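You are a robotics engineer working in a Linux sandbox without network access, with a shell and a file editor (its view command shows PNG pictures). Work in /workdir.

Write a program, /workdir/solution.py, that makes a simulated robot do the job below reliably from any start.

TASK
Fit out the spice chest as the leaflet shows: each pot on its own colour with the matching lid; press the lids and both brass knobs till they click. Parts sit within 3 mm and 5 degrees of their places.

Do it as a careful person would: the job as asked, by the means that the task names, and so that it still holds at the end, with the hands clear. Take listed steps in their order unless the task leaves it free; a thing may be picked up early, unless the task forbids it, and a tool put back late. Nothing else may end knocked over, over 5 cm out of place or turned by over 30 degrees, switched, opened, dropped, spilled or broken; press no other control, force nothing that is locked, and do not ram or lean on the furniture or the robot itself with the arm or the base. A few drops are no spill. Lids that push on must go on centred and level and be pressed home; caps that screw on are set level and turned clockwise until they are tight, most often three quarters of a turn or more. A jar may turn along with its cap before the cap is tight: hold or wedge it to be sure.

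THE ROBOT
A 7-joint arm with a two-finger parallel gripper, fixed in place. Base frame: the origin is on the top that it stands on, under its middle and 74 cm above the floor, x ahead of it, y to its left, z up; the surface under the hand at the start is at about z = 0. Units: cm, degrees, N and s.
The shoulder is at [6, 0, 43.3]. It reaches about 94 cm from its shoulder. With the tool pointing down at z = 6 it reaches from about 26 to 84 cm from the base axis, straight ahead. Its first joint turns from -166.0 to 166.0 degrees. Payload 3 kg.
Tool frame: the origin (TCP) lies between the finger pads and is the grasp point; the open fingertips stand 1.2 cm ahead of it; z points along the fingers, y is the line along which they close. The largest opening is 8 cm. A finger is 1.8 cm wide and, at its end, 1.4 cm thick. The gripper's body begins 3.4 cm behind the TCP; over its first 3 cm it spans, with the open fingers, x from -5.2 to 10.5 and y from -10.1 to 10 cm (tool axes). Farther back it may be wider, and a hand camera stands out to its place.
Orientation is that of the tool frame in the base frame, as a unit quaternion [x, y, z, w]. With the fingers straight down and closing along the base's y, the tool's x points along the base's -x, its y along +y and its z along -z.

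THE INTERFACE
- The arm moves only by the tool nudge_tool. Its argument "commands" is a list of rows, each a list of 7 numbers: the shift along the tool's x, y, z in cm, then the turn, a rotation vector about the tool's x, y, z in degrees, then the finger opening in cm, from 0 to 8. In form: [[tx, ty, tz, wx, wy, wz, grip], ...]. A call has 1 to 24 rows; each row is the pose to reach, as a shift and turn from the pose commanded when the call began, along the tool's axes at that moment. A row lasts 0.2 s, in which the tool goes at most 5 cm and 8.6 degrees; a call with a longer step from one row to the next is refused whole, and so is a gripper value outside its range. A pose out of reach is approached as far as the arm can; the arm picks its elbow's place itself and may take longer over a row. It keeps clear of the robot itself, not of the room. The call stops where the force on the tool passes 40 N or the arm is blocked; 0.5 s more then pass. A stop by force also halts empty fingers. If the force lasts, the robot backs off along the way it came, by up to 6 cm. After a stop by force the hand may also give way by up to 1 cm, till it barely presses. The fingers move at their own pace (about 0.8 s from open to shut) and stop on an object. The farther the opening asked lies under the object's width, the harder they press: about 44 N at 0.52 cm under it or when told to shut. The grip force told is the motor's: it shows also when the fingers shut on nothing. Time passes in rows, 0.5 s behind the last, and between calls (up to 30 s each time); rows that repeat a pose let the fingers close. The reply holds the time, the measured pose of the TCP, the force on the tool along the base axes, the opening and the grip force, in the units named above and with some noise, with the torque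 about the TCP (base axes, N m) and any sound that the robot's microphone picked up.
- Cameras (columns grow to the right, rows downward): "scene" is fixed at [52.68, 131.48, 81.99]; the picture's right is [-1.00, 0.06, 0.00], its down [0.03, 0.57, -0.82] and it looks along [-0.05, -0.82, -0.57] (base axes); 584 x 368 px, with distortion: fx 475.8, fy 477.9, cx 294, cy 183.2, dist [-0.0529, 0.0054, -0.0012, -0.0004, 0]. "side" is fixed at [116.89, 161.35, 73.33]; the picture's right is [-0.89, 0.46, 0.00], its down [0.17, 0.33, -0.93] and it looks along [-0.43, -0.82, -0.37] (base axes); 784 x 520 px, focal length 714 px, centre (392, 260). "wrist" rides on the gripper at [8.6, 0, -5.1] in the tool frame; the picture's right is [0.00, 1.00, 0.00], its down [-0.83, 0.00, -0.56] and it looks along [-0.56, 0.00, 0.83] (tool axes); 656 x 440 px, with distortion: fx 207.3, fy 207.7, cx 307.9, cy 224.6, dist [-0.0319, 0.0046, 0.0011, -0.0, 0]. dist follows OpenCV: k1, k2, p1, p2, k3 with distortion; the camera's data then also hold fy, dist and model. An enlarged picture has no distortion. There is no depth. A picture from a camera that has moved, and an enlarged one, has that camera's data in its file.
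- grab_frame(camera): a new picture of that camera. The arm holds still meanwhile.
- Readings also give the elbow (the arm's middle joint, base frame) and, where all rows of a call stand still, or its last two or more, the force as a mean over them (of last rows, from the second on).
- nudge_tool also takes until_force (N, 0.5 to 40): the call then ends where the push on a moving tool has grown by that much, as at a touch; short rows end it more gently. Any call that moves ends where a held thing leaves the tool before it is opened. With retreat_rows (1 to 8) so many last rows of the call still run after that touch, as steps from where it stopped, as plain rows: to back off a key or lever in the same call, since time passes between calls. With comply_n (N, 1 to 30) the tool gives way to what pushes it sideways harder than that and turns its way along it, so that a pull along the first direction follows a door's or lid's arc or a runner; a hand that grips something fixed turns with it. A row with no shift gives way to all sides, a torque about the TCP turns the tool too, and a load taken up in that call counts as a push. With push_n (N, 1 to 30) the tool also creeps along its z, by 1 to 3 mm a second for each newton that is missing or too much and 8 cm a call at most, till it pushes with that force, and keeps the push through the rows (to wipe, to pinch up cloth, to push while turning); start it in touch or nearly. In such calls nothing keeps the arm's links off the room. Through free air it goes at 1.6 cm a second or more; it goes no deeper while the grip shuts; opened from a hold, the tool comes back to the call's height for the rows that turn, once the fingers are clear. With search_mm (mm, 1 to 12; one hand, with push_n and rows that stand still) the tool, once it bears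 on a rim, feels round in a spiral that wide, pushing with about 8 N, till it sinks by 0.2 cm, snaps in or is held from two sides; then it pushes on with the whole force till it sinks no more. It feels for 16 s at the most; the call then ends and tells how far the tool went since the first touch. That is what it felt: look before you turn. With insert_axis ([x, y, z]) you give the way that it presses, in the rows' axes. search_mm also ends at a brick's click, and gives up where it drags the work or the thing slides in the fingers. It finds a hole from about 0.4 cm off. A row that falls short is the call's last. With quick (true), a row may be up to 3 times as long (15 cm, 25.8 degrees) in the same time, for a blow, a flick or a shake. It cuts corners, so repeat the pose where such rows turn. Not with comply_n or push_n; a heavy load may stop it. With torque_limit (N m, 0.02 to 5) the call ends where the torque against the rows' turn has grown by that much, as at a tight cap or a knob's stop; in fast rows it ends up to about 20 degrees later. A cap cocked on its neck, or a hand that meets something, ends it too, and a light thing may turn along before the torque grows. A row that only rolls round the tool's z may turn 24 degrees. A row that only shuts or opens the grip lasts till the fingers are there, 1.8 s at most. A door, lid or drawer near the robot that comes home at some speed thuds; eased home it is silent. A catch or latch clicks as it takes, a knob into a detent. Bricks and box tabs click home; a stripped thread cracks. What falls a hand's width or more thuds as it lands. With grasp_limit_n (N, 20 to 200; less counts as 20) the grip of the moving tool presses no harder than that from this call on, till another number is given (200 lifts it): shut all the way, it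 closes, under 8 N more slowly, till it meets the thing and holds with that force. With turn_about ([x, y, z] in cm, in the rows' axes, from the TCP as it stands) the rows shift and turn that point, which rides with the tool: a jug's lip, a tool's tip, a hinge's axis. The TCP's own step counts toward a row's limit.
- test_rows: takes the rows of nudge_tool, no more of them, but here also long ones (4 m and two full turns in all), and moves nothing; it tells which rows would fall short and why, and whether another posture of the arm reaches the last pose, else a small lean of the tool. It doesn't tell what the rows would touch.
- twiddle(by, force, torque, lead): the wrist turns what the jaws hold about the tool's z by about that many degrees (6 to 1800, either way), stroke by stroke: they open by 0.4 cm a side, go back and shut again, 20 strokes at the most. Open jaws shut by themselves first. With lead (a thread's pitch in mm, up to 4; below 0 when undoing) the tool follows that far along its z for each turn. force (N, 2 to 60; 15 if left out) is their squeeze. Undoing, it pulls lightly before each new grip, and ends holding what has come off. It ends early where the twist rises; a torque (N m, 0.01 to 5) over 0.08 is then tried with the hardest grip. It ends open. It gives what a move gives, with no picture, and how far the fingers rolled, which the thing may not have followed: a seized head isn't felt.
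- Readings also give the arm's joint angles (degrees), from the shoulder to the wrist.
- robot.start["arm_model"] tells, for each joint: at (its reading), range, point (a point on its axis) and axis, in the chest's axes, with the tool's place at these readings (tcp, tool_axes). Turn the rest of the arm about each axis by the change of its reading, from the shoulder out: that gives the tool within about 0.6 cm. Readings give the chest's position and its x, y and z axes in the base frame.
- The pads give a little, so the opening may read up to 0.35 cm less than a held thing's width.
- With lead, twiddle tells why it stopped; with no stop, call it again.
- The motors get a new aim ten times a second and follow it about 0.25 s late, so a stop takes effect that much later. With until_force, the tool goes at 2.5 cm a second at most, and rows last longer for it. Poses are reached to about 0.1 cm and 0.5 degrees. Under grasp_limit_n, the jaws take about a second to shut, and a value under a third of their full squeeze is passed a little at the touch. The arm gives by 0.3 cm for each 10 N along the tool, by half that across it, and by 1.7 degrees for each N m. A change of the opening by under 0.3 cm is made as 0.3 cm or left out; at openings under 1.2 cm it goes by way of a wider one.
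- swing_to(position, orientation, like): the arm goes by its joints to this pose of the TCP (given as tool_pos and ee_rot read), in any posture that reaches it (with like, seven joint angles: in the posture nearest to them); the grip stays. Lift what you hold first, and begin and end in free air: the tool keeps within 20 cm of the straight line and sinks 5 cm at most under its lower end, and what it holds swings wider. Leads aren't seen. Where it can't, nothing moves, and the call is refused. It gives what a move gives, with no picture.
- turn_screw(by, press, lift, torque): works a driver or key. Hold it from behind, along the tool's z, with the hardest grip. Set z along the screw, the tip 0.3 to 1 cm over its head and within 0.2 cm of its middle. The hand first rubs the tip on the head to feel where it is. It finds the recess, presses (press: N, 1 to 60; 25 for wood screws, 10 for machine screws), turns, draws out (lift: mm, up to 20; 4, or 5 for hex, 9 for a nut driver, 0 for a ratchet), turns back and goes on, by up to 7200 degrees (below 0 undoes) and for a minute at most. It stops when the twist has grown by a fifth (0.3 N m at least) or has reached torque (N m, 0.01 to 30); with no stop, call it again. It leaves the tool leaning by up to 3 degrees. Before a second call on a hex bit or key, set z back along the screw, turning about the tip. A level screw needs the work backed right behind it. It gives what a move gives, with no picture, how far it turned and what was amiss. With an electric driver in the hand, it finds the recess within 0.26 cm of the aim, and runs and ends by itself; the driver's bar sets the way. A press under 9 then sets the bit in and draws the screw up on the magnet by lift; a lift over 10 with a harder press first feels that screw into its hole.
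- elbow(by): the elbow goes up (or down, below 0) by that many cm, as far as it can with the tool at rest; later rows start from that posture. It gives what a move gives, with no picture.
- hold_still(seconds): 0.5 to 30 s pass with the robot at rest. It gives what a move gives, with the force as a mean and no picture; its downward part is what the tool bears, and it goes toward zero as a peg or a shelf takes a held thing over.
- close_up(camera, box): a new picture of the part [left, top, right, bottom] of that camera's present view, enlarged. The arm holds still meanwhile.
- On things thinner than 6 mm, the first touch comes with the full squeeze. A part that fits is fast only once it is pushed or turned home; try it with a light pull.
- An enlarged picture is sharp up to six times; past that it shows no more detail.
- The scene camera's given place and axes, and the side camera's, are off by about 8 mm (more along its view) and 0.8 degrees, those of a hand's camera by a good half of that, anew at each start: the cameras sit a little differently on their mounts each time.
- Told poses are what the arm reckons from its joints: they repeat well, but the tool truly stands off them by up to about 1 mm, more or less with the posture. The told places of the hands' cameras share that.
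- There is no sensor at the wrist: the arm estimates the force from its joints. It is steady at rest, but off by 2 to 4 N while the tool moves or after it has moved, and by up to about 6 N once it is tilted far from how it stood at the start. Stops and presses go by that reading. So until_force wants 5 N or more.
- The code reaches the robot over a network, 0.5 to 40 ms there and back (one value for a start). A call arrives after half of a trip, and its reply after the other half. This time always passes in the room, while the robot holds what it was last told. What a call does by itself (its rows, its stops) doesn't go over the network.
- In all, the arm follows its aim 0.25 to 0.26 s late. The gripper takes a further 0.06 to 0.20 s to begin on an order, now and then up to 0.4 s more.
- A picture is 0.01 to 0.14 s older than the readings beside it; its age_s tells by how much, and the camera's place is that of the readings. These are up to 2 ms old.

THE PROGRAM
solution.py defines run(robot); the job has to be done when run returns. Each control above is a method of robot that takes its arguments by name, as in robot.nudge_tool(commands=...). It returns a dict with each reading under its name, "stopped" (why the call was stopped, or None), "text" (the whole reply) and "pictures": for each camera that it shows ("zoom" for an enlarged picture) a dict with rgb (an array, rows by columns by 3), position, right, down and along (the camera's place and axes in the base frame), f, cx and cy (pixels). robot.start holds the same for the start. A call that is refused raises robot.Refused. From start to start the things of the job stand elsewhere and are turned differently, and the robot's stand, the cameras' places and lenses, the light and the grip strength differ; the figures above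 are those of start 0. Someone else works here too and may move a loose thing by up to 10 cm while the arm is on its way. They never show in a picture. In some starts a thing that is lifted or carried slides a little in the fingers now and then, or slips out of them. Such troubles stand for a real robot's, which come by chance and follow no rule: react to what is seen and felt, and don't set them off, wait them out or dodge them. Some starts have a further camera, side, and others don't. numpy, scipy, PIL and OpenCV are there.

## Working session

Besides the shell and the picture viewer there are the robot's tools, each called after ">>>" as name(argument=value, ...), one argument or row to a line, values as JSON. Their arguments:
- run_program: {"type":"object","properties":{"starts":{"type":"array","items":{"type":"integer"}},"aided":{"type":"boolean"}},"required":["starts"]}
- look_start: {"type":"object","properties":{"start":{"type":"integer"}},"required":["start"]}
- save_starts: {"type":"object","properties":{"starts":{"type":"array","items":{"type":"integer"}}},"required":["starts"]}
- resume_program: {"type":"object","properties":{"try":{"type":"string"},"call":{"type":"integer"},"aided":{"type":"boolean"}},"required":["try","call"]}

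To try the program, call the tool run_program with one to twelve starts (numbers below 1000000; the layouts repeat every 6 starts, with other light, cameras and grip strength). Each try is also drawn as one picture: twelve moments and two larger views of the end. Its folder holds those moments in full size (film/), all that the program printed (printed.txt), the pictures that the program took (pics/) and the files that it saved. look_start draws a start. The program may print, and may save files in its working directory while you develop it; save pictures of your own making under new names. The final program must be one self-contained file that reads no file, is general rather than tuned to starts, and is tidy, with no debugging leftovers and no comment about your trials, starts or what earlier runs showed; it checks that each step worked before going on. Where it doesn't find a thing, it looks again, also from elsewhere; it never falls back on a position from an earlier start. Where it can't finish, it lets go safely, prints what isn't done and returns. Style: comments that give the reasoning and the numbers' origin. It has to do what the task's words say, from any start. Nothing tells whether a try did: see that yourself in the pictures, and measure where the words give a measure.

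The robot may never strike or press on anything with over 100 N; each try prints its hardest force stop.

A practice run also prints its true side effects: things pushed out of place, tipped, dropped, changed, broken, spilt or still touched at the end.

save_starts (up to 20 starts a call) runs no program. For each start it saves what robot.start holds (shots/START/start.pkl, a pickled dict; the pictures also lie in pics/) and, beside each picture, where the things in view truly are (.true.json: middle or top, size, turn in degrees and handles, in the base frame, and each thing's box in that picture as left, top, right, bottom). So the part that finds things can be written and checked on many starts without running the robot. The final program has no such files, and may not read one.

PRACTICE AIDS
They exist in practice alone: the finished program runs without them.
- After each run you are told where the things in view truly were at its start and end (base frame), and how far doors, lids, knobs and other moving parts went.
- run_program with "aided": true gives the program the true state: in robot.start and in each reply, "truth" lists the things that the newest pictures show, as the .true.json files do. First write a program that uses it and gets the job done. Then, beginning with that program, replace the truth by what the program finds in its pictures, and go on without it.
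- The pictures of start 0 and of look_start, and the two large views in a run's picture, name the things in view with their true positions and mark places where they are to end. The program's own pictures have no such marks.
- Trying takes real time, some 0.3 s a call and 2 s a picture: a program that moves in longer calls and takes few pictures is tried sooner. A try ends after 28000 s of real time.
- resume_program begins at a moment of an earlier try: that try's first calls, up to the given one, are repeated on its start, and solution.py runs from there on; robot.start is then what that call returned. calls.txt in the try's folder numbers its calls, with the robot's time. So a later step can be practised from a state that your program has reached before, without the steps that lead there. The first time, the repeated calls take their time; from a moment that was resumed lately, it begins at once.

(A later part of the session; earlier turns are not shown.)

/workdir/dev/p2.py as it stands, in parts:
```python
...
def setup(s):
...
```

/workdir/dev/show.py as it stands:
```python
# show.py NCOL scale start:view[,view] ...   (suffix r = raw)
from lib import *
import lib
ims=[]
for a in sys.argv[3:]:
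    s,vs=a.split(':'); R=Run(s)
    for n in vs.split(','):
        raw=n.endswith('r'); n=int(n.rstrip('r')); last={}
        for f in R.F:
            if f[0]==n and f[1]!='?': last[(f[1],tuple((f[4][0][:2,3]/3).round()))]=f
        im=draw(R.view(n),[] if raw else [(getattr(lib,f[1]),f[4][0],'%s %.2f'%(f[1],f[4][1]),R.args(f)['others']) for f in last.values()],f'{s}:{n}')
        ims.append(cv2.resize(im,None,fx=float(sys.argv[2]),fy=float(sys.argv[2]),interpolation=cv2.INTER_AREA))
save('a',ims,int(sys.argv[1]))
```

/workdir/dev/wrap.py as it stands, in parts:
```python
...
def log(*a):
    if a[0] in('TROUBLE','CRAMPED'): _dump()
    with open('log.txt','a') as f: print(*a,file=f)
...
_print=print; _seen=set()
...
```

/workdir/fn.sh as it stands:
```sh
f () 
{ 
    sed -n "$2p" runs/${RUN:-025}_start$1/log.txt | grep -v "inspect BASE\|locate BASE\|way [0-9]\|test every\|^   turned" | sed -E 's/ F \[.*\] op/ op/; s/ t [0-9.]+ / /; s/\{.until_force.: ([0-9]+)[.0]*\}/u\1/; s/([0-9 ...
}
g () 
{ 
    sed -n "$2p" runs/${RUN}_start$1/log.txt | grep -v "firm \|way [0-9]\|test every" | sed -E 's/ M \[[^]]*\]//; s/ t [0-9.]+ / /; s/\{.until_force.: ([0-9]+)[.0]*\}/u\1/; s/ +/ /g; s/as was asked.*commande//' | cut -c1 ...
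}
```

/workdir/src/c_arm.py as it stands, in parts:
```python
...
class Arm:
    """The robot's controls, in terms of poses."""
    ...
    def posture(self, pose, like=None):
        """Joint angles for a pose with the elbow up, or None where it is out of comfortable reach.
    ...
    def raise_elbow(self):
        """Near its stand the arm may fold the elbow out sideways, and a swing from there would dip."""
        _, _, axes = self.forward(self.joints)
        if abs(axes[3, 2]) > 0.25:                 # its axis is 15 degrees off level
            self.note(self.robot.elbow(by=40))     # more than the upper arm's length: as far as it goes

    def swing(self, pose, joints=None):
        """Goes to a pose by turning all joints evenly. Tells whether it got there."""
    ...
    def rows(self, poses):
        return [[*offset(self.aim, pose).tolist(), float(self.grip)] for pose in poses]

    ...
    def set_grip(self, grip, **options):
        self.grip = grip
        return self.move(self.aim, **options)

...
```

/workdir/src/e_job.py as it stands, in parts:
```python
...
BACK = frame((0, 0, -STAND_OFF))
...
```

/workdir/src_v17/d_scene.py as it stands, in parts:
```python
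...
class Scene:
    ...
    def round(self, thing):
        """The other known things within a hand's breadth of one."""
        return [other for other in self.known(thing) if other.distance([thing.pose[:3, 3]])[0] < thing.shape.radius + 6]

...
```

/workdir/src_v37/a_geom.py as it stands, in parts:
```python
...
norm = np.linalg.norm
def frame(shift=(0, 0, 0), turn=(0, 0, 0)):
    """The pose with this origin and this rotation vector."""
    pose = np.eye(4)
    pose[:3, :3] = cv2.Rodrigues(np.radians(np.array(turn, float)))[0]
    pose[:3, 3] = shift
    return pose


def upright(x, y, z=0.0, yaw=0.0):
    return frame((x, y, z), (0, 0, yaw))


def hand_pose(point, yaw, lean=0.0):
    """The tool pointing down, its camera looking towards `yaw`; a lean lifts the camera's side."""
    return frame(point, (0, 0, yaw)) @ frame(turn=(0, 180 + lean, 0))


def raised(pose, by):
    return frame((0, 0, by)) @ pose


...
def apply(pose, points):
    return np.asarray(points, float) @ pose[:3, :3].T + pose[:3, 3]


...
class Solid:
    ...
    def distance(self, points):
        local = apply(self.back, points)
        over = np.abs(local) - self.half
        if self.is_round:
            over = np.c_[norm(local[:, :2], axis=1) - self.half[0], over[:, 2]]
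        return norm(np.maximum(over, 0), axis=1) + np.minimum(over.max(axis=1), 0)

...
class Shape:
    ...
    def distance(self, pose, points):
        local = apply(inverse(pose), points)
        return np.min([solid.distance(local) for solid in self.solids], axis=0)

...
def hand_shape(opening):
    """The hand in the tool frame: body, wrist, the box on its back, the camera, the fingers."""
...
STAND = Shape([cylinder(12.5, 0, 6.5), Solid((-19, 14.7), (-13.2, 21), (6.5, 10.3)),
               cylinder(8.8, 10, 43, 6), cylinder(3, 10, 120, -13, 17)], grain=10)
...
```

View /workdir/pics/a.png

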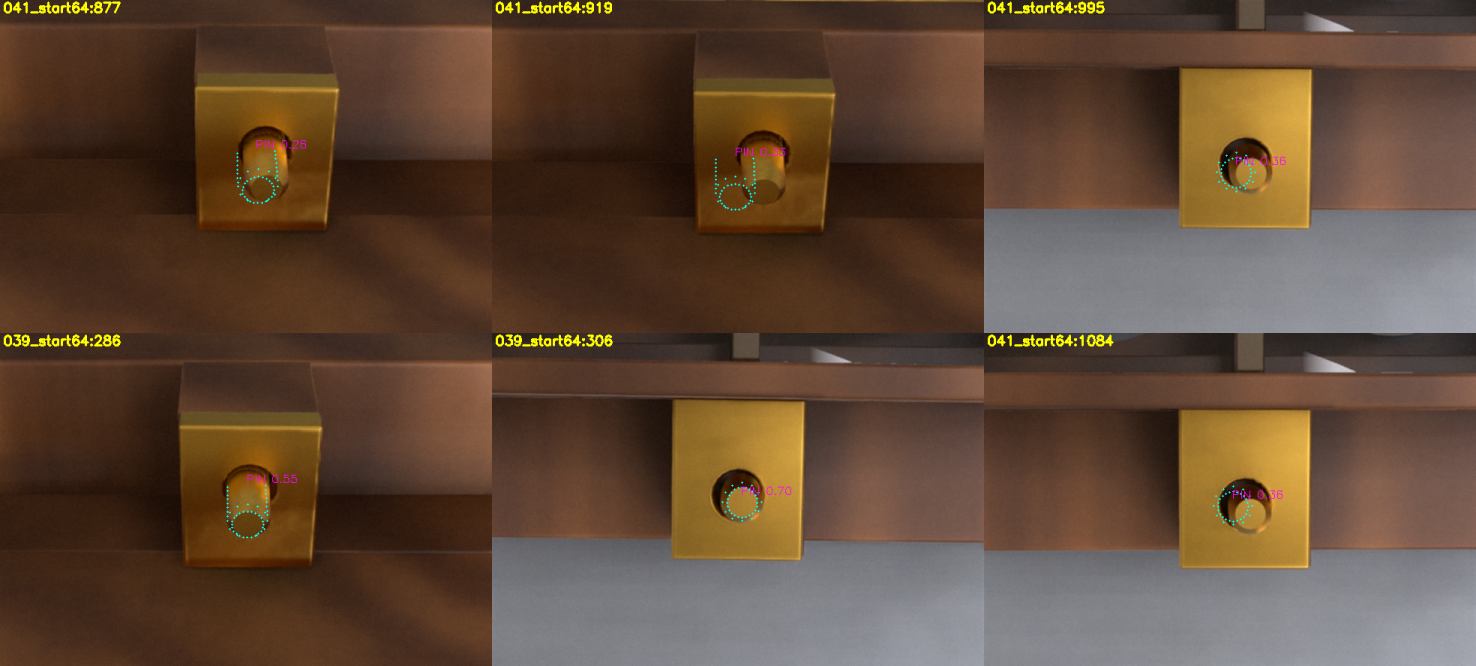

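```bash
cd /workdir && sed -n '/^class Shape/,$p' src/a_geom.py
```

```text
class Shape:
    """A thing's solids and edges, about the middle of its foot.

    The edges at height `key` are its plainest outline from above. It looks the same after a
    turn by `period`; 0 stands for a round thing. Where the outline tells little from afar, `patch`
    gives a mix of red, green and blue, points where that is strong and points where it is weak.
    """

    def __init__(self, solids, edges=(), key=0.0, period=0, grain=0.8, patch=None):
        self.solids, self.key, self.period, self.patch = solids, key, period, patch
        self.edges = np.vstack([np.empty((0, 6)), *edges])
        self.skin = np.vstack([solid.skin(grain) for solid in solids])
        self.height = self.skin[:, 2].max()
        self.radius = norm(self.skin[:, :2], axis=1).max()

    def middle(self, pose):
        return apply(pose, self.height / 2 * UP)

    def lowest(self, pose):
        return apply(pose, self.skin)[:, 2].min()

    def lying(self, pitch=0.0, roll=0.0):
        """Its pose on the table, with its middle over the origin, when it is tipped by these angles."""
        pose = frame(turn=(0, pitch, 0)) @ frame(turn=(roll, 0, 0)) @ frame(-self.height / 2 * UP)
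        return raised(pose, -self.lowest(pose))

    def turned_over(self, pose):
        return pose @ frame(self.height * UP, (180, 0, 0))

    def spun_level(self, pose):
        """The same pose, with a round thing that is tipped spun till its y axis is level."""
        return pose @ upright(0, 0, 0, heading(-pose[2])) if not self.period and 15 < tilt_of(pose) < 165 else pose

    def distance(self, pose, points):
        local = apply(inverse(pose), points)
        return np.min([solid.distance(local) for solid in self.solids], axis=0)

    def hides(self, pose, points, eye, grown):
        points, eye = apply(inverse(pose), points), apply(inverse(pose), eye)
        return np.any([solid.hides(points, eye, grown) for solid in self.solids], axis=0)

    def outline(self, pose, eye):
        """The edges that show from `eye`, with the cylinders' sides, in the base frame."""
        edges, local = [self.edges], apply(inverse(pose), eye)
        for solid in self.solids:
            middle, (radius, _, half) = solid.pose[:3, 3], solid.half
            away = norm((local - middle)[:2])
            # From nearly overhead a cylinder's sides shrink to nothing.
            if solid.is_round and half > 0.4 and away > radius + 0.25 * abs(local[2]):
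                for sign in (-1, 1):
                    angle = heading(local - middle) + sign * np.degrees(np.arccos(radius / away))
                    side = middle + radius * toward(angle)
                    edges.append(line(side - half * UP, side + half * UP, half / 4))
        edges = moved(pose, np.vstack(edges))
        return edges[~self.hides(pose, edges[:, :3], eye, -0.02)]


def nearest(shape, pose, other):
    """Of the poses in which the shape looks the same, the one that is turned most like the other."""
    turn = yaw_of(other) - yaw_of(pose)
    return pose @ upright(0, 0, 0, turn - wrap(turn, shape.period) if shape.period else turn)


class Thing:
    """A shape at a pose; the pose is None while it isn't known."""

    def __init__(self, shape, pose=None, name=""):
        self.shape, self.pose, self.name = shape, pose, name
        self.riders = []                      # the things that move with it
        self.lost_at = None                   # where it was before it went missing
        self.fallen = False                   # whether it may lie any way up, or on something
        self.lead = 0.0                       # by how much the last pictures favour its pose over the one turned over

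    def shift_to(self, pose):
        for rider in self.riders:
            rider.pose = pose @ inverse(self.pose) @ rider.pose
        self.pose = pose

    @property
    def skin(self):
        return apply(self.pose, self.shape.skin)

    @property
    def middle(self):
        return self.shape.middle(self.pose)

    def distance(self, points):
        return self.shape.distance(self.pose, points)


# The kit's sizes were measured in enlarged pictures that were rectified to the parts' faces.
SIDES = (-1, 1)
PITCH = 6.5                                   # from one compartment to the next
SPOTS = [(x * PITCH, y * PITCH / 2) for x in (-1, 0, 1) for y in SIDES]
FLOOR, WALL_TOP = 2.0, 4.2                    # heights in the base
PIN_X, PIN_HEIGHT = 12.5, 1.4                 # the pins: from the base's middle, and over the cover's tabs
DIVIDER_HEIGHT, RACK_FLOOR = 3.2, 0.5         # the dividers wait upright in a rack
POT_HEIGHT, PLUG = 5.0, 0.6                   # a lid's plug goes that deep into its pot
TAB = 0.4                                     # thickness of the cover's tabs, on which the knobs sit


def base_shape():
    solids = [block(13.8, 7.35, 0, FLOOR)]
    edges = [rectangle(-10.6, 10.6, -7.35, 7.35, WALL_TOP), rectangle(-9.5, 9.5, -6.25, 6.25, WALL_TOP)]
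    edges += [ring(radius, FLOOR + 0.02, x, y, 32) for x, y in SPOTS for radius in (2.0, 2.6)]
    for s in SIDES:
        solids += [Solid((9.5 * s, 10.6 * s), (-7.35, 7.35), (0, WALL_TOP)),
                   Solid((-10.6, 10.6), (6.25 * s, 7.35 * s), (0, WALL_TOP)),
                   Solid((10.0 * s, 13.8 * s), (-1.3, 1.3), (0, WALL_TOP))]
        edges += [chain([(10.6 * s, -w), (13.8 * s, -w), (13.8 * s, w), (10.6 * s, w)], z, step)
                  for w, z, step in ((1.3, WALL_TOP, 0.25), (7.35, FLOOR, 0.5))]
    return Shape(solids, edges, WALL_TOP, 180)


def divider_shape(half, notches, notched_edge):
    """A board 0.5 thick. Its notches are 0.6 wide and go half way through from its top (1) or foot (-1)."""
    z = DIVIDER_HEIGHT
    notch_heights = z / 2, z / 2 * (1 + notched_edge)
    cuts = [x + 0.3 * s for x in notches for s in SIDES]
    ends = [-half, *(cuts if notched_edge > 0 else ()), half]              # of the top's stretches
    edges = [line((x, -0.2, z), (x, 0.2, z), 0.06) for x in ends]
    edges += [line((half * s, -0.2, 0), (half * s, 0.2, 0), 0.06) for s in SIDES]
    for y in (-0.25, 0.25):
        edges += [line((a, y, z), (b, y, z), 0.25) for a, b in zip(ends[::2], ends[1::2])]
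        edges += [line((-half, y, 0), (half, y, 0), 0.6)]
        edges += [line((half * s, y, 0), (half * s, y, z), 0.3) for s in SIDES]
        edges += [line(*((x, y, height) for height in notch_heights), 0.2) for x in cuts]
    return Shape([block(half, 0.25, 0, z)], edges, z, 180)


def cover_shape():
    solids = [block(1.4, 7.35, 5.0, 5.4), cylinder(1.1, 5.4, 7.7)]
    edges = [rectangle(-10.6, 10.6, -7.35, 7.35, 5.4)]
    for s in SIDES:
        solids += [Solid((1.4 * s, 10.6 * s), (-7.35, 7.35), (0, 5.4)),
                   Solid((10.6 * s, 13.8 * s), (-1.3, 1.3), (0, TAB))]
        edges += [rectangle(1.4 * s, 10.1 * s, -6.85, 6.85, 5.4), ring(0.5, TAB, PIN_X * s, count=8),
                  chain([(10.6 * s, -1.3), (13.8 * s, -1.3), (13.8 * s, 1.3), (10.6 * s, 1.3)], TAB)]
    return Shape(solids, edges, 5.4, 180)


def leaflet_shape():
    """A sheet of 42 x 31 that leans back by 30 degrees, with its dark "from above" panel."""
    sheet = frame(turn=(60, 0, 0))
    edges = [rectangle(-21, 21, 0, 30.9, 0, 0.7), rectangle(6.3, 19.1, 1.45, 8.5, 0, 0.4)]
    solids = [Solid((-21, 21), (0, 30.9), (-0.5, 0), pose=sheet), Solid((-21, 21), (4, 18), (0, 5))]
    panel, paper = (moved(sheet, rectangle(6.3 - d, 19.1 + d, 1.45 - d, 8.5 + d, 0, 2.5))[:, :3] for d in (-0.8, 0.6))
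    return Shape(solids, [moved(sheet, edge) for edge in edges], 0.0, 360, 3, ((0, -0.5, -0.5), panel, paper))


@lru_cache(maxsize=None)
def hand_shape(opening):
    """The hand in the tool frame: body, wrist, the box on its back, the camera, the fingers."""
    solids = [block(2.0, 10.1, -6, -3.4), block(2.4, 10.3, -11.5, -6), cylinder(4.6, -30, -11),
              block(2.6, 9.2, -14.5, -11.5), Solid((-5.25, -2.4), (-1.7, 1.7), (-8.3, -4.4)),
              Solid((-1.3, 1.3), (-1.3, 1.3), (-1.3, 1.3), pose=frame((9.2, 0, -6.7), (0, -34, 0))),
              Solid((-3, 3), (-0.6, 0.6), (-0.5, 0.5), pose=frame((5.6, 0, -8.4), (0, -21, 0)))]
    for s in SIDES:
        pad = s * opening / 2
        solids += [Solid((-0.9, 0.9), (pad, pad + 1.4 * s), (-0.6, 1.2)),
                   Solid((-1.0, 1.0), (pad + 0.8 * s, pad + 2.0 * s), (-1.5, -0.6)),
                   Solid((-1.1, 1.1), (pad + 1.2 * s, pad + 2.6 * s), (-3.4, -1.5))]
    return Shape(solids)


BASE, COVER, LEAFLET = base_shape(), cover_shape(), leaflet_shape()
LONG_NOTCHES, SHORT_NOTCHES = ((-PITCH / 2, PITCH / 2), 1), ((0,), -1)
LONG, SHORT = DIVIDERS = divider_shape(9.85, *LONG_NOTCHES), divider_shape(6.6, *SHORT_NOTCHES)
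NOTCHES = {LONG: LONG_NOTCHES, SHORT: SHORT_NOTCHES}
STRETCH = Shape([block(1, 0.25, 0, DIVIDER_HEIGHT)],                        # 2 cm of a divider's length
                [line((-1, y, z), (1, y, z), 0.06) for y in (-0.25, 0.25) for z in (0, DIVIDER_HEIGHT)], DIVIDER_HEIGHT)
RIBS = [(slot + 0.32 * s, slot + 0.92 * s) for slot in (-4, 0, 4) for s in SIDES]
RACK = Shape([block(4.5, 5.3, 0, RACK_FLOOR)] + [Solid((-4.5, 4.5), rib, (0, 1.5)) for rib in RIBS],
             [rectangle(-4.5, 4.5, *rib, 1.5) for rib in RIBS] + [rectangle(-4.5, 4.5, -5.3, 5.3, RACK_FLOOR, 0.25)],
             1.5, 180)
POT = Shape([cylinder(2.2, 0, 0.25), cylinder(2.4, 0.25, POT_HEIGHT)],
            [ring(2.2, 0), ring(2.29, POT_HEIGHT)] + [ring(2.4, z) for z in (0.25, 1.2, 4.0, POT_HEIGHT)], POT_HEIGHT)
LID = Shape([cylinder(2.04, 0, PLUG), cylinder(2.45, PLUG, 0.9), cylinder(0.8, 0.9, 2.1)],
            [ring(1.94, 0), ring(2.04, 0), ring(2.45, PLUG), ring(2.45, 0.9, count=72),
             ring(0.8, 0.9, count=20), ring(0.7, 2.1, count=28)], 0.9)
PIN = Shape([cylinder(0.36, 0, 1.28), cylinder(0.28, 1.28, PIN_HEIGHT)],
            [ring(0.36, 1.28, count=12), ring(0.28, PIN_HEIGHT, count=24)], PIN_HEIGHT)
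KNOB = Shape([cylinder(0.9, 0, 1.55), cylinder(0.7, 1.55, 1.75)],
             [ring(0.43, 0, count=16), ring(0.9, 0, count=32), ring(0.9, 1.55, count=32), ring(0.7, 1.75, count=32)],
             1.55, patch=((0.5, 0.5, -1), ring(0.45, 1, count=6)[:, :3], ring(2.2, 1, count=16)[:, :3]))
# The robot's stand: a round foot, the plate that overhangs the table, the arm's foot and a post.
STAND = Shape([cylinder(12.5, 0, 6.5), Solid((-19, 14.7), (-13.2, 21), (6.5, 10.3)),
               cylinder(8.8, 10, 43, 6), cylinder(3, 10, 120, -13, 17)], grain=10)
# The leaflet stands at the back of the table, so all that lies behind it counts as wall.
WALL = Shape([Solid((-150, 150), (17, 150), (0, 150))], grain=150)

# The ways a part can come to lie on a level top, as pitch and roll. At 146 a lid rests on rim and knob.
LIES = {POT: [(0, 0), (90, 0), (180, 0)], KNOB: [(0, 0), (90, 0), (180, 0)], LID: [(0, 0), (146, 0), (180, 0)],
        LONG: [(0, 0), (0, 90), (90, 0), (0, -90), (-90, 0), (180, 0)], COVER: [(0, 0)]}
LIES[SHORT] = LIES[LONG]
PROPPED = {POT: [(45, 0)], LID: [(45, 0)], KNOB: [(45, 0)], LONG: [(0, 45), (0, -45)], SHORT: [(0, 45), (0, -45)]}
```

```bash
cd /workdir && sed -n '/^def best_fit/,/^def /p;/^def is_there/,/^def /p' src/b_vision.py; grep -n "^PLAIN\|^FAINT\|^SURE\|^HIDDEN\|^STANDING\|^NEARLY" src/b_vision.py; cat dev/m8.py; cd dev; python3 show.py 3 0.75 041_start64:774r,775r,776r
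```

```text
def is_there(shape, found):
    """Whether a fit shows a thing where it was. Straight sides meet half their edges even when slid along."""
    return found.score > FAINT + (0.2 * found.shown if shape.period else 0)


def discounted(found):
def best_fit(view, shape, pose, give=STANDING, reach=0.5, others=(), pivot=None):
    """The best of fits from all over the reach, since a shadow or a rim's second edge can trap a single one."""
    found, middle = fit(view, shape, pose, give, reach, others, pivot), 0
    for radius, step in ((reach, 0.3), (reach / 4, reach / 8)) if found.shown > HIDDEN else ():
        found = best([found] + [fit(view, shape, frame(middle + shift) @ pose, give, 0.7 * step, others, pivot)
                                for shift in around(radius, step)])
        middle = (found.pose - pose)[:3, 3] * (1, 1, 0)
    return found


def by_edges(view, outlines, middle, span):
113:STANDING = (3, 3, 0.001, 0.001, 0.001, 10)
114:NEARLY_STANDING = (1, 1, 0.1, 0.3, 0.3, 3)
115:NEARLY_LEVEL = (1, 1, 0.03, 0.001, 0.001, 3)
120:FAINT, PLAIN, SURE = 0.45, 0.53, 0.72
122:HIDDEN = 0.25           # with less of its outline in view, a picture tells nothing of a thing
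from lib import *
import lib
from p2 import setup
def restore(R,n=None,s=None):
    fs=sorted(glob.glob(R.d+'/state*.pkl'),key=lambda f:int(f.split('state')[1][:-4])); st=pickle.load(open(fs[n or 0],'rb'))
    job,S=setup(int(R.d.split('start')[1])%6)
    S.things=[t for t in S.things if t.shape is not RACK]; k=len(S.things)
    for i,(name,sh,pose,fallen,fitted) in enumerate(st['things']):
        if i>=k: S.things.append(Thing(getattr(lib,sh)))
        t=S.things[i]; t.pose,t.fallen=pose,fallen
        if fitted and t not in S.fitted: S.fitted.append(t)
    rs=[t for t in S.things if t.shape is RACK]; S.rack.pose=upright(*np.mean([t.middle for t in rs],0)[:2],0,yaw_of(rs[0].pose)); S.things=[t for t in S.things if t not in rs]+[S.rack]; S.wall=next(t for t in S.things if t.shape is WALL)
    S.table,S.woods,S.camera.error=st['table'],st['woods'],st['error']; S.arm.joints,S.arm.pose,S.arm.opening=st['joints'],st['pose'],st['opening']
    return job,S
if __name__=='__main__':
  lib.log=lambda *a:print(*a) if a[0]=='FALLEN' else 0
  ims=[]
  for r,s,v,sh,xy,gone in [(24,0,244,SHORT,(37,0),3),(24,0,90,LONG,(38,29),1),(24,2,49,LONG,(50,14),1),(24,4,40,LONG,(50,12),1),(24,3,60,LONG,(40,35),1),(24,5,50,LONG,(38,-32),1),(25,10,63,LONG,(43.8,8.3),1),(25,11,47,LONG,(42,-28),1),(25,9,128,SHORT,(34.5,31.5),2),(25,9,109,SHORT,(34.5,31.5),2),(25,6,75,LONG,None,1),(25,8,75,LONG,None,1)][int(sys.argv[1])::2]:
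    R=Run('%03d_start%d'%(r,s)); job,S=setup(s) if r==24 else restore(R)
    if xy is None: xy=sh.middle([f for f in R.F if f[0]==v+1 and f[5]=='tumbled'][0][4][0])[:2]
    D=[S.dividers[0]]+sorted(S.dividers[1:],key=lambda t:-np.sign(gone)*apart(t.pose,S.dividers[0].pose))
    for t in D[:abs(gone)]: t.pose=None
    V=R.view(v); S.camera.look=lambda p=None:R.view(v); S.arm.pose=V.hand.pose
    t=time.time(); f=S.search_fallen(sh,np.array([*xy,0.])); print(s,v,'%.0fs'%(time.time()-t))
    V.keep_to(np.median(S.woods,axis=0)); im=draw(V,[(sh,f.pose,'%.2f'%f.score,())] if f.pose is not None else []); im[cv2.morphologyEx(V.likely,cv2.MORPH_GRADIENT,np.ones((2,2)))>0]=(255,0,255)
    ims.append(cv2.resize(im,(410,275),interpolation=cv2.INTER_AREA))
  cv2.imwrite('../pics/a%s.png'%sys.argv[1],np.vstack([np.hstack(ims[i:i+3]) for i in (0,3)])[...,::-1])
```

View /workdir/pics/a.png

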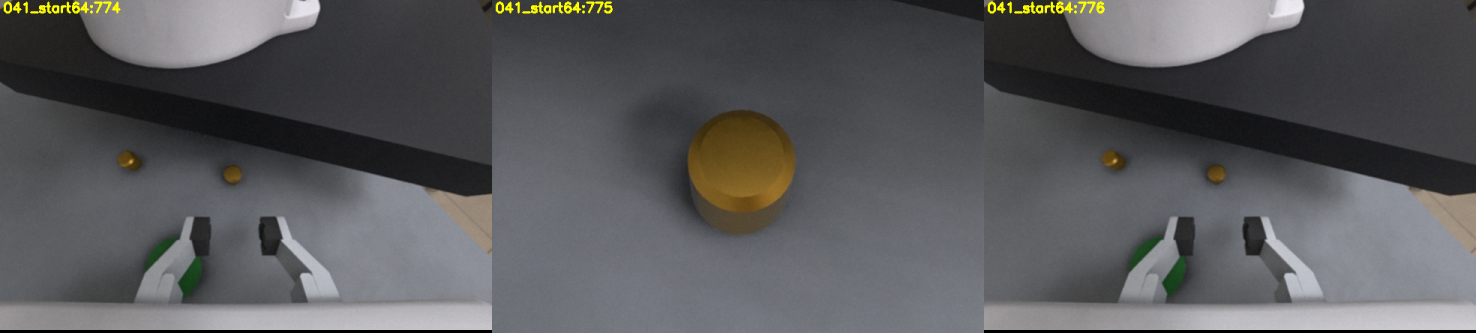

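```bash
cd /workdir && cat build.sh && cat > dev/x28.py <<'EOF'
def _run(robot):
    import re
    A=Arm(robot)
    A.swing(hand_pose((40,5,25),0,30)); A.swing(hand_pose((28,7,16),10,54))
    for op in (3.2,2.4):
      A.set_grip(op)
      for lean in (54,48,42):
        for yaw in (-15,-7.5,0,7.5,15,22.5,30):
            sin,cos=np.sin(np.radians(lean)),np.cos(np.radians(lean))
            def tool(x,y=6.03): return upright(x,y,0,yaw)@hand_pose((0.3*sin,0,.75+1.2*cos+.9*sin),0,lean)
            try: A.raise_elbow(); A.swing(raised(tool(15.2)@BACK,4))
            except Exception as e: log('X',op,lean,yaw,'no swing'); continue
            out=[]
            for x in (16,15.5,15.2,14.8,14.4):
                t=robot.test_rows(commands=A.rows([tool(x)@BACK,tool(x)]))
                t=t if isinstance(t,str) else t['text']
                m=re.findall(r'short by ([0-9.]+) cm',t); out.append(m[-1] if m else '-')
            log('X',op,lean,yaw,' '.join(out))
    A.swing(hand_pose((28,7,20),10,54))
def print(*a,**k):
    if k: _print(*a,**k)
EOF
./build.sh dev/x28.py
```

```text
#!/bin/bash
# build.sh [final | experiment.py]
cd /workdir
if [ "$1" = final ]; then cat src/*.py | grep -v "^ *log(" > solution.py; else cat src/*.py dev/wrap.py $1 > solution.py; fi
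python3 -m py_compile solution.py && wc -l solution.py
2099 solution.py
```

>>> run_program(
  starts=[64],
  aided=true,
)

```text
start 64: the program ran to its end; ended at 46 s after 257 calls; force stops 0; side effects: none; picture: runs/042_start64/film.png
truly, at the start (base frame, cm): teak chest base middle [48.8, 20.3, 3.0], turned -135.0 degrees; long divider middle [42.1, -13.3, 2.1], turned -145.0 degrees; short divider middle [37.5, -6.7, 2.1], turned -145.0 degrees; short divider middle [39.8, -10.0, 2.1], turned -145.0 degrees; brown spice pot middle [77.8, 45.1, 2.5], turned -119.0 degrees; red spice pot middle [73.4, 36.3, 2.5], turned -104.0 degrees; yellow spice pot middle [53.1, 41.7, 2.5], turned -144.0 degrees; green spice pot middle [59.4, 38.0, 2.5], turned -135.0 degrees; black spice pot middle [67.0, 41.4, 2.5], turned -138.0 degrees; chest cover middle [63.3, 10.5, 3.9], turned -139.0 degrees; white spice pot middle [64.1, 50.7, 2.5], turned -133.0 degrees; red pot lid middle [18.6, 14.1, 1.1], turned -167.0 degrees; brown pot lid middle [35.6, 26.8, 1.1], turned -168.0 degrees; white pot lid middle [32.6, 0.2, 1.1], turned -130.0 degrees; green pot lid middle [24.9, 3.2, 1.1], turned -113.0 degrees; black pot lid middle [39.3, 4.2, 1.1], turned -132.0 degrees
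truly, at the end (base frame, cm): teak chest base middle [48.8, 20.3, 3.0], turned -135.0 degrees; long divider middle [42.1, -13.3, 2.1], turned -145.0 degrees; short divider middle [37.5, -6.7, 2.1], turned -145.0 degrees; short divider middle [39.8, -10.0, 2.1], turned -145.0 degrees; brown spice pot middle [77.8, 45.1, 2.5], turned -119.0 degrees; red spice pot middle [73.4, 36.3, 2.5], turned -104.0 degrees; yellow spice pot middle [53.1, 41.7, 2.5], turned -144.0 degrees; green spice pot middle [59.4, 38.0, 2.5], turned -135.0 degrees; black spice pot middle [67.0, 41.4, 2.5], turned -138.0 degrees; chest cover middle [63.3, 10.5, 3.9], turned -139.0 degrees; white spice pot middle [64.1, 50.7, 2.5], turned -133.0 degrees; red pot lid middle [18.6, 14.1, 1.1], turned -167.0 degrees; brown pot lid middle [35.6, 26.8, 1.1], turned -168.0 degrees; white pot lid middle [32.6, 0.2, 1.1], turned -130.0 degrees; green pot lid middle [24.9, 3.2, 1.1], turned -113.0 degrees; black pot lid middle [39.3, 4.2, 1.1], turned -132.0 degrees
```

```bash
cd /workdir && grep "^X" runs/042_start64/log.txt
```

```text
X 3.2 54 -15 - 0.7 1.3 2.0 2.9
X 3.2 54 -7.5 - 0.6 1.0 1.8 2.5
X 3.2 54 0 - 0.4 0.9 1.6 2.2
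X 3.2 54 7.5 - - 0.7 1.3 1.9
X 3.2 54 15 - - 0.4 1.0 1.8
X 3.2 54 22.5 - - - 1.6 2.5
X 3.2 54 30 2.0 2.8 3.2 3.8 4.4
X 3.2 48 -15 1.9 2.9 3.6 4.4 5.1
X 3.2 48 -7.5 1.9 2.8 3.4 4.1 4.8
X 3.2 48 0 1.8 2.6 3.1 3.8 4.4
X 3.2 48 7.5 1.6 2.3 2.8 3.5 4.1
X 3.2 48 15 1.3 2.0 2.6 3.2 3.8
X 3.2 48 22.5 1.0 1.9 2.3 2.9 3.6
X 3.2 48 30 2.8 3.6 4.1 4.7 5.3
X 3.2 42 -15 4.4 5.4 6.0 6.7 0.6
X 3.2 42 -7.5 4.2 5.2 5.7 6.4 7.0
X 3.2 42 0 4.1 5.0 5.4 6.1 6.7
X 3.2 42 7.5 3.9 4.7 5.3 5.8 6.4
X 3.2 42 15 3.6 4.5 5.0 5.5 6.1
X 3.2 42 22.5 3.4 4.2 4.7 5.3 5.8
X 3.2 42 30 3.8 4.7 5.1 5.7 6.1
X 2.4 54 -15 - 0.7 1.3 2.0 2.9
X 2.4 54 -7.5 - 0.6 1.0 1.8 2.5
X 2.4 54 0 - 0.4 0.9 1.6 2.2
X 2.4 54 7.5 - - 0.7 1.3 1.9
X 2.4 54 15 - - 0.4 1.0 1.8
X 2.4 54 22.5 - - - 1.6 2.5
X 2.4 54 30 2.0 2.8 3.2 3.8 4.4
X 2.4 48 -15 1.9 2.9 3.6 4.4 5.1
X 2.4 48 -7.5 1.9 2.8 3.4 4.1 4.8
X 2.4 48 0 1.8 2.6 3.1 3.8 4.4
X 2.4 48 7.5 1.6 2.3 2.8 3.5 4.1
X 2.4 48 15 1.3 2.0 2.6 3.2 3.8
X 2.4 48 22.5 1.0 1.9 2.3 2.9 3.6
X 2.4 48 30 2.8 3.6 4.1 4.7 5.3
X 2.4 42 -15 4.4 5.4 6.0 6.7 0.6
X 2.4 42 -7.5 4.2 5.2 5.7 6.4 7.0
X 2.4 42 0 4.1 5.0 5.4 6.1 6.7
X 2.4 42 7.5 3.9 4.7 5.3 5.8 6.4
X 2.4 42 15 3.6 4.5 5.0 5.5 6.1
X 2.4 42 22.5 3.4 4.2 4.7 5.3 5.8
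X 2.4 42 30 3.8 4.7 5.1 5.7 6.1
```

```bash
cd /workdir/dev && cat > q1.py <<'EOF'
from lib import *
from scipy.optimize import least_squares
rows=[]
for l in open('../runs/042_start64/log.txt'):
    if l.startswith('X 3.2'):
        w=l.split(); lean,yaw=float(w[2]),float(w[3])
        sin,cos=np.sin(np.radians(lean)),np.cos(np.radians(lean))
        for x,s in zip((16,15.5,15.2,14.8,14.4),w[4:]):
            if s!='-' and not (lean==42 and s=='0.6'):
                rows.append((lean,yaw,x,upright(x,6.03,0,yaw)@hand_pose((0.3*sin,0,.75+1.2*cos+.9*sin),0,lean)@frame((0,0,-float(s)))))
from p2 import setup
job,S=setup(4)
A=S.arm
for lean,yaw,x,T in rows:
    if x in(15.2,14.4):
        sk=apply(T,hand_shape(3.2).skin); j=A.posture(T)
        print(lean,yaw,x,[ '%.2f'%s.distance(sk).min() for s in STAND.solids[:3]], 'eye %.2f'%norm((apply(T,(8.6,0,-5.1))-A.shoulder)[:2]), None if j is None else j.round())
use=[r for r in rows if r[1]<20]
def res(v): return [norm(apply(T,(v[0],0,v[1]))[:2]-(6,0))-v[2] for *_,T in use]
r=least_squares(res,[9,-7,13]); print(r.x,np.std(r.fun))
def res(v): return [norm(apply(T,(v[0],0,v[1]))-(6,0,v[3]))-v[2] for *_,T in use]
r=least_squares(res,[9,-7,13,20]); print(r.x,np.std(r.fun))
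EOF
python3 q1.py; cd ..; grep -B8 "would fall short" runs/039_start69/log.txt | grep "PLAN\|would" | cut -c1-200
```

```text
54.0 -15.0 15.2 ['2.08', '0.66', '1.01'] eye 11.25 [ 12.  42.   0. 156.  36.  38. -14.]
54.0 -15.0 14.4 ['2.45', '1.11', '1.25'] eye 11.47 [ 10.  40.   0. 157.  33.  39. -12.]
54.0 -7.5 15.2 ['2.20', '1.79', '0.91'] eye 11.10 [ 15.  43.   0. 156.  32.  37. -12.]
54.0 -7.5 14.4 ['2.56', '2.17', '1.19'] eye 11.36 [ 14.  41.   0. 157.  29.  38. -10.]
54.0 0.0 15.2 ['2.48', '2.77', '0.94'] eye 11.04 [ 19.  43.   0. 156.  26.  37. -10.]
54.0 0.0 14.4 ['2.73', '2.47', '1.16'] eye 11.25 [ 18.  41.   0. 157.  25.  38.  -9.]
54.0 7.5 15.2 ['2.70', '1.57', '0.91'] eye 10.90 [ 22.  43.   0. 156.  21.  36.  -8.]
54.0 7.5 14.4 ['2.88', '1.71', '1.11'] eye 11.10 [ 22.  41.   0. 156.  20.  37.  -7.]
54.0 15.0 15.2 ['2.81', '0.46', '0.80'] eye 10.66 [ 26.  43.   0. 156.  15.  36.  -6.]
54.0 15.0 14.4 ['3.17', '0.25', '1.20'] eye 11.07 [ 26.  41.   0. 156.  15.  37.  -5.]
54.0 22.5 14.4 ['3.95', '-0.62', '1.93'] eye 11.65 [ 29.  40.   0. 156.   9.  38.  -3.]
54.0 30.0 15.2 ['5.01', '-0.73', '3.36'] eye 12.91 [ 32.  39.   0. 154.   2.  41.  -1.]
54.0 30.0 14.4 ['5.29', '-0.69', '3.64'] eye 13.21 [ 33.  38.   0. 155.   3.  42.  -1.]
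48.0 -15.0 15.2 ['3.52', '1.83', '1.37'] eye 11.65 [ 12.  36.   0. 160.  37.  34. -13.]
48.0 -15.0 14.4 ['3.75', '1.69', '1.49'] eye 11.75 [ 10.  33.   0. 162.  34.  35. -11.]
48.0 -7.5 15.2 ['3.81', '2.50', '1.40'] eye 11.61 [ 15.  36.   0. 160.  32.  33. -11.]
48.0 -7.5 14.4 ['4.02', '1.99', '1.54'] eye 11.74 [ 14.  34.   0. 161.  29.  34.  -9.]
48.0 0.0 15.2 ['4.01', '2.77', '1.34'] eye 11.48 [ 19.  37.   0. 160.  26.  33.  -9.]
48.0 0.0 14.4 ['4.18', '2.25', '1.49'] eye 11.62 [ 18.  34.   0. 161.  25.  34.  -8.]
48.0 7.5 15.2 ['4.20', '2.44', '1.28'] eye 11.31 [ 22.  37.   0. 160.  21.  32.  -8.]
48.0 7.5 14.4 ['4.38', '1.97', '1.48'] eye 11.51 [ 22.  35.   0. 160.  20.  33.  -7.]
48.0 15.0 15.2 ['4.41', '1.12', '1.28'] eye 11.19 [ 26.  37.   0. 159.  15.  32.  -6.]
48.0 15.0 14.4 ['4.52', '1.18', '1.44'] eye 11.36 [ 26.  35.   0. 160.  15.  33.  -5.]
48.0 22.5 15.2 ['4.34', '-0.48', '1.21'] eye 10.97 [ 29.  38.   0. 159.   9.  31.  -4.]
48.0 22.5 14.4 ['4.59', '-0.39', '1.47'] eye 11.26 [ 30.  36.   0. 160.  10.  32.  -3.]
48.0 30.0 15.2 ['5.45', '-0.69', '2.70'] eye 12.31 [ 32.  35.   0. 159.   2.  34.  -1.]
48.0 30.0 14.4 ['5.66', '-0.72', '2.90'] eye 12.53 [ 33.  33.   0. 159.   4.  36.  -1.]
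42.0 -15.0 15.2 ['4.74', '2.38', '1.56'] eye 11.86 [ 12.  29.   1. 165.  37.  30. -12.]
42.0 -7.5 15.2 ['5.04', '2.65', '1.56'] eye 11.81 [ 16.  29.   1. 164.  32.  30. -10.]
42.0 -7.5 14.4 ['5.13', '2.69', '1.56'] eye 11.81 [ 15.  26.   0. 166.  30.  31.  -9.]
42.0 0.0 15.2 ['5.30', '2.89', '1.54'] eye 11.71 [ 19.  30.   1. 164.  27.  29.  -9.]
42.0 0.0 14.4 ['5.39', '2.91', '1.60'] eye 11.77 [ 19.  27.   0. 165.  25.  31.  -7.]
42.0 7.5 15.2 ['5.66', '2.44', '1.63'] eye 11.70 [ 22.  30.   0. 164.  21.  29.  -7.]
42.0 7.5 14.4 ['5.61', '2.29', '1.61'] eye 11.69 [ 23.  28.   0. 165.  20.  30.  -6.]
42.0 15.0 15.2 ['5.82', '1.92', '1.59'] eye 11.55 [ 26.  30.   0. 164.  15.  28.  -5.]
42.0 15.0 14.4 ['5.78', '1.64', '1.60'] eye 11.57 [ 26.  28.   0. 165.  16.  30.  -5.]
42.0 22.5 15.2 ['5.77', '0.45', '1.56'] eye 11.37 [ 29.  31.   0. 164.   9.  28.  -3.]
42.0 22.5 14.4 ['5.79', '0.36', '1.58'] eye 11.42 [ 30.  29.   0. 165.  10.  29.  -3.]
42.0 30.0 15.2 ['5.82', '-0.40', '1.97'] eye 11.64 [ 32.  30.   0. 164.   3.  28.  -1.]
42.0 30.0 14.4 ['5.80', '-0.19', '1.95'] eye 11.64 [ 33.  28.   0. 164.   4.  30.  -1.]
[ 9.92 -8.75 12.97] 0.12541724015520092
[ 7.77 -6.29 12.96 16.98] 0.04685576963375293
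PLAN second knob (16.81 6.56 -0.00 y-0.00 t0.0) 11.8 (57.45 29.09 4.56 y56.55 t0.0) (57.60 29.22 6.81 y41.5 l42.0) (17.00 6.51 2.24 y-15.0 l42.0)
  #808 test would fall short: row 1 (row 1: the arm would meet the robot's body; short by 1.9 cm and 0.0 degrees; no clear posture reaches the last pose from here
PLAN second knob (16.86 6.57 0.00 y-0.00 t0.0) 21.4 (57.45 29.09 4.56 y56.55 t0.0) (57.60 29.22 6.81 y41.5 l42.0) (17.05 6.51 2.24 y-15.0 l42.0)
  #813 test would fall short: row 1 (row 1: the arm would meet the robot's body; short by 2.0 cm and 0.0 degrees; no clear posture reaches the last pose from here
PLAN second knob (16.84 6.55 0.00 y0.00 t0.0) 31.6 (57.45 29.09 4.56 y56.55 t0.0) (57.60 29.22 6.81 y41.5 l42.0) (17.03 6.50 2.24 y-15.0 l42.0)
  #818 test would fall short: row 1 (row 1: the arm would meet the robot's body; short by 2.0 cm and 0.0 degrees; no clear posture reaches the last pose from here
PLAN second knob (16.84 6.55 0.00 y0.00 t0.0) 41.6 (57.45 29.09 4.56 y56.55 t0.0) (57.60 29.22 6.81 y41.5 l42.0) (17.03 6.50 2.24 y-15.0 l42.0)
  #823 test would fall short: row 1 (row 1: the arm would meet the robot's body; short by 2.0 cm and 0.0 degrees; no clear posture reaches the last pose from here
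```

```bash
cd /workdir && export RUN=041; . ./fn.sh; n=$(grep -n "^RESULT second short" runs/041_start62/log.txt | head -1 | cut -d: -f1); g 62 $n,$((n+42)) 150; grep -n "search POT" runs/041_start62/log.txt | head -6 | cut -c1-100; grep -c . runs/041_start62/log.txt; grep "^RESULT\|^SUMM\|Traceback" runs/041_start62/log.txt | cut -c1-200; tail -5 runs/041_start62/printed.txt
```

```text
RESULT second short divider STUCK None #979
 #980 nudge 4 (41.45 43.91 22.05 y-115.1 l-43.2) F [0.3, -0.2, 0.2] op 4.54 0.1 
PLAN brown pot (79.60 41.75 -0.00 y-0.00 t0.0) 2.9 (46.76 14.09 1.98 y174.01 t0.0) (46.88 14.14 7.06 y24.0 l28.0) (79.48 41.68 5.08 y-150.0 l28.0)
 #981 nudge 1 (41.47 43.94 22.04 y-115.2 l-43.3) F [0.4, -0.3, 0.7] op 6.05 0.0 
 #982 swing 0 (76.68 40.03 11.27 y-150.1 l27.8) F [-0.7, 0.3, 0.3] op 6.05 0.1 [ 27 66 3 73 -6 14 -177] 
 fit v542 locate POT (79.63 41.75 0.00 y-0.00 t0.0) s0.82 v1.00 d [ 0.02 0. 0. -0. 0. 0. ]
 #986 nudge 16 u12 (79.47 41.72 5.11 y-150.1 l27.8) F [0.2, 1.2, 0.7] op 6.05 0.1 
 fit v543 locate POT (80.49 41.73 -0.08 y-0.00 t0.0) s0.18 v1.00 d [ 0.86 -0.02 -0.08 -0.02 -0.01 -0. ]
 #988 nudge 3 (76.58 40.00 11.24 y-150.2 l27.9) F [-1.0, 0.8, 0.9] op 6.05 0.0 
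PLAN brown pot (79.63 41.75 0.00 y-0.00 t0.0) 3.3 (46.76 14.09 1.98 y-170.99 t0.0) (46.88 14.14 7.06 y24.0 l28.0) (79.49 41.72 5.08 y-165.0 l28.0)
 #989 nudge 1 (76.62 40.03 11.26 y-150.1 l27.8) F [-1.1, 1.2, 1.0] op 6.05 0.1 
 #990 swing 0 (76.29 40.89 11.25 y-164.9 l27.9) F [-0.4, 0.2, -1.5] op 6.05 0.1 [ 31 66 -2 71 -19 17 -148] 
 fit v544 review POT (79.68 41.71 0.00 y-0.00 t0.0) s0.12 v1.00 d [ 0.06 -0.05 0. 0. 0. 0. ]
 fit v545 locate POT (80.48 42.23 0.00 y-0.00 t0.0) s0.17 v1.00 d [ 0.85 0.48 -0. -0. -0. 0. ]
TROUBLE brown pot things aren't as they were last seen (76.29 40.89 11.25 y-164.9 l27.9) 6.05
 #993 nudge 7 (76.33 40.88 31.04 y-164.9 l27.9) F [-0.3, -0.1, 0.6] op 6.05 0.0 
 #994 swing 0 (49.73 20.69 31.01 y25.3 l24.4) F [0.1, 0.5, 0.6] op 6.05 0.1 [ 26 12 -1 119 0 73 0] 
 fit v546 inspect BASE (49.76 20.66 -0.02 y39.04 t0.0) s0.76 v1.00 d [-0.03 -0.03 -0. 0. 0. 0.02]
 fit v546 inspect BASE (49.76 20.66 -0.02 y39.04 t0.0) s0.76 v1.00 d [ 0.16 0.2 -0. 0. 0. -0.96]
 fit v546 inspect BASE (44.73 16.56 -0.02 y39.33 t0.0) s0.42 v1.00 d [-0.13 0.2 -0. 0. -0. -3.17]
 fit v546 inspect BASE (50.06 20.87 -0.02 y32.16 t0.0) s0.27 v1.00 d [ 0.08 0.15 -0. 0. -0. 2.16]
 fit v547 locate BASE (49.75 20.68 -0.02 y39.03 t0.0) s0.87 v1.00 d [ 0.01 0.02 0. 0. -0. -0.01]
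 #997 swing 0 (43.03 -8.48 31.00 y-12.8 l30.2) F [-0.7, -0.5, 0.6] op 6.05 0.1 [ -5 0 -8 136 0 75 0] 
 fit v549 follow_rack RACK (40.12 -7.86 -0.00 y28.10 t0.0) s0.71 v1.00 d [-0.05 -0.02 -0. -0. 0. -0. ]
 fit v549 follow_rack RACK (40.12 -7.86 -0.00 y28.10 t0.0) s0.71 v1.00 d [-0.05 -0.02 -0. -0. 0. -1.9 ]
 fit v549 follow_rack RACK (42.35 -11.90 -0.00 y27.99 t0.0) s0.44 v1.00 d [-0.04 -0.07 -0. -0. 0. -2.01]
 fit v549 follow_rack RACK (40.31 -7.91 0.00 y23.84 t0.0) s0.31 v1.00 d [-0.07 -0.07 0. -0. -0. 3.84]
 fit v549 follow_rack RACK (38.23 -4.33 -0.00 y28.10 t0.0) s0.55 v1.00 d [-0.07 0.13 -0. 0. 0. 3.1 ]
 fit v549 follow_rack RACK (41.79 -11.60 -0.00 y19.93 t0.0) s0.24 v1.00 d [ 0.04 0.01 -0. -0. -0. -0.07]
 fit v549 follow_rack RACK (40.17 -7.82 -0.00 y37.47 t0.0) s0.27 v1.00 d [ 0.01 -0.02 -0. 0. 0. -2.53]
 fit v549 follow_rack RACK (38.20 -4.66 0.00 y33.04 t0.0) s0.25 v1.00 d [ 0.02 -0.06 0. 0. -0. -1.96]
 fit v549 follow_rack RACK (36.36 -0.78 -0.00 y27.81 t0.0) s0.29 v1.00 d [ 0.03 0.03 -0. 0. 0. 0.31]
RACK v549 (40.12 -7.86 -0.00 y28.10 t0.0) 0.71 [-0.05 -0.02 -0. -0. 0. -0. ]
 #1000 swing 0 (49.55 20.00 30.98 y24.6 l22.0) F [-0.3, -0.1, 0.5] op 6.05 0.1 [ 21 10 3 122 0 70 0] 
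 fit v551 locate COVER (64.95 8.01 -0.00 y43.24 t0.0) s0.82 v0.87 d [ 0.01 0. -0. 0. -0. 0.01]
 #1003 swing 0 (67.38 39.38 31.00 y32.8 l12.2) F [-0.4, 0.4, 0.2] op 6.05 0.0 [32 50 1 58 -1 84 0] 
30:   fit v24 search POT (76.76 25.59 -0.00 y0.00 t0.0) s0.77 v1.00 d [-0.02 -0.02  0.   -0.    0.  
31:   fit v25 search POT (64.16 33.35 -0.00 y0.00 t0.0) s0.82 v1.00 d [-0.08 -0.03  0.   -0.   -0.  
32:   fit v26 search POT (53.07 48.04 0.00 y0.00 t0.0) s0.87 v0.79 d [-0.17 -0.49  0.   -0.   -0.   
33:   fit v27 search POT (60.13 39.88 0.00 y0.00 t0.0) s0.85 v0.73 d [-0.02 -0.35  0.    0.    0.   
34:   fit v28 search POT (78.58 41.06 -0.00 y0.00 t0.0) s0.38 v1.00 d [ 0.04 -0.05 -0.   -0.   -0.  
39:   fit v32 search POT (79.60 41.75 -0.00 y-0.00 t0.0) s0.80 v1.00 d [-0.06 -0.03  0.   -0.   -0. 
3077
RESULT long divider STUCK None #432
RESULT first short divider STUCK None #683
RESULT second short divider STUCK None #979
RESULT brown pot STUCK None #1129
RESULT red pot STUCK None #1350
SUMMARY [('long divider', False), ('first short divider', False), ('first knob', True), ('second short divider', False), ('red pot', False), ('black pot', True), ('yellow lid', True), ('black lid', Tr
```

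```bash
cd /workdir/dev && python3 show.py 3 0.75 041_start62:541r,542,543,544r,545,552r; cd ..; grep -h "^PLAN brown pot" runs/039_start68/log.txt runs/039_start74/log.txt runs/034_start62/log.txt runs/034_start56/log.txt | cut -c1-180
```

```text
PLAN brown pot (79.48 41.87 0.00 y-0.00 t0.0) 3.5 (46.69 14.04 2.02 y174.33 t0.0) (46.82 14.10 7.10 y24.3 l28.0) (79.36 41.80 5.08 y-150.0 l28.0)
PLAN brown pot (79.48 41.77 0.00 y-0.00 t0.0) 3.5 (46.67 14.05 1.96 y174.11 t0.0) (46.80 14.11 7.04 y24.1 l28.0) (79.36 41.70 5.08 y-150.0 l28.0)
PLAN brown pot (79.60 41.75 -0.00 y-0.00 t0.0) 3.5 (46.75 14.06 1.97 y174.08 t0.0) (46.88 14.11 7.05 y24.1 l28.0) (79.48 41.68 5.08 y-150.0 l28.0)
PLAN brown pot (79.54 41.74 0.00 y-0.00 t0.0) 3.5 (46.77 13.91 2.06 y174.19 t0.0) (46.90 13.97 7.14 y24.2 l28.0) (79.41 41.67 5.08 y-150.0 l28.0)
```

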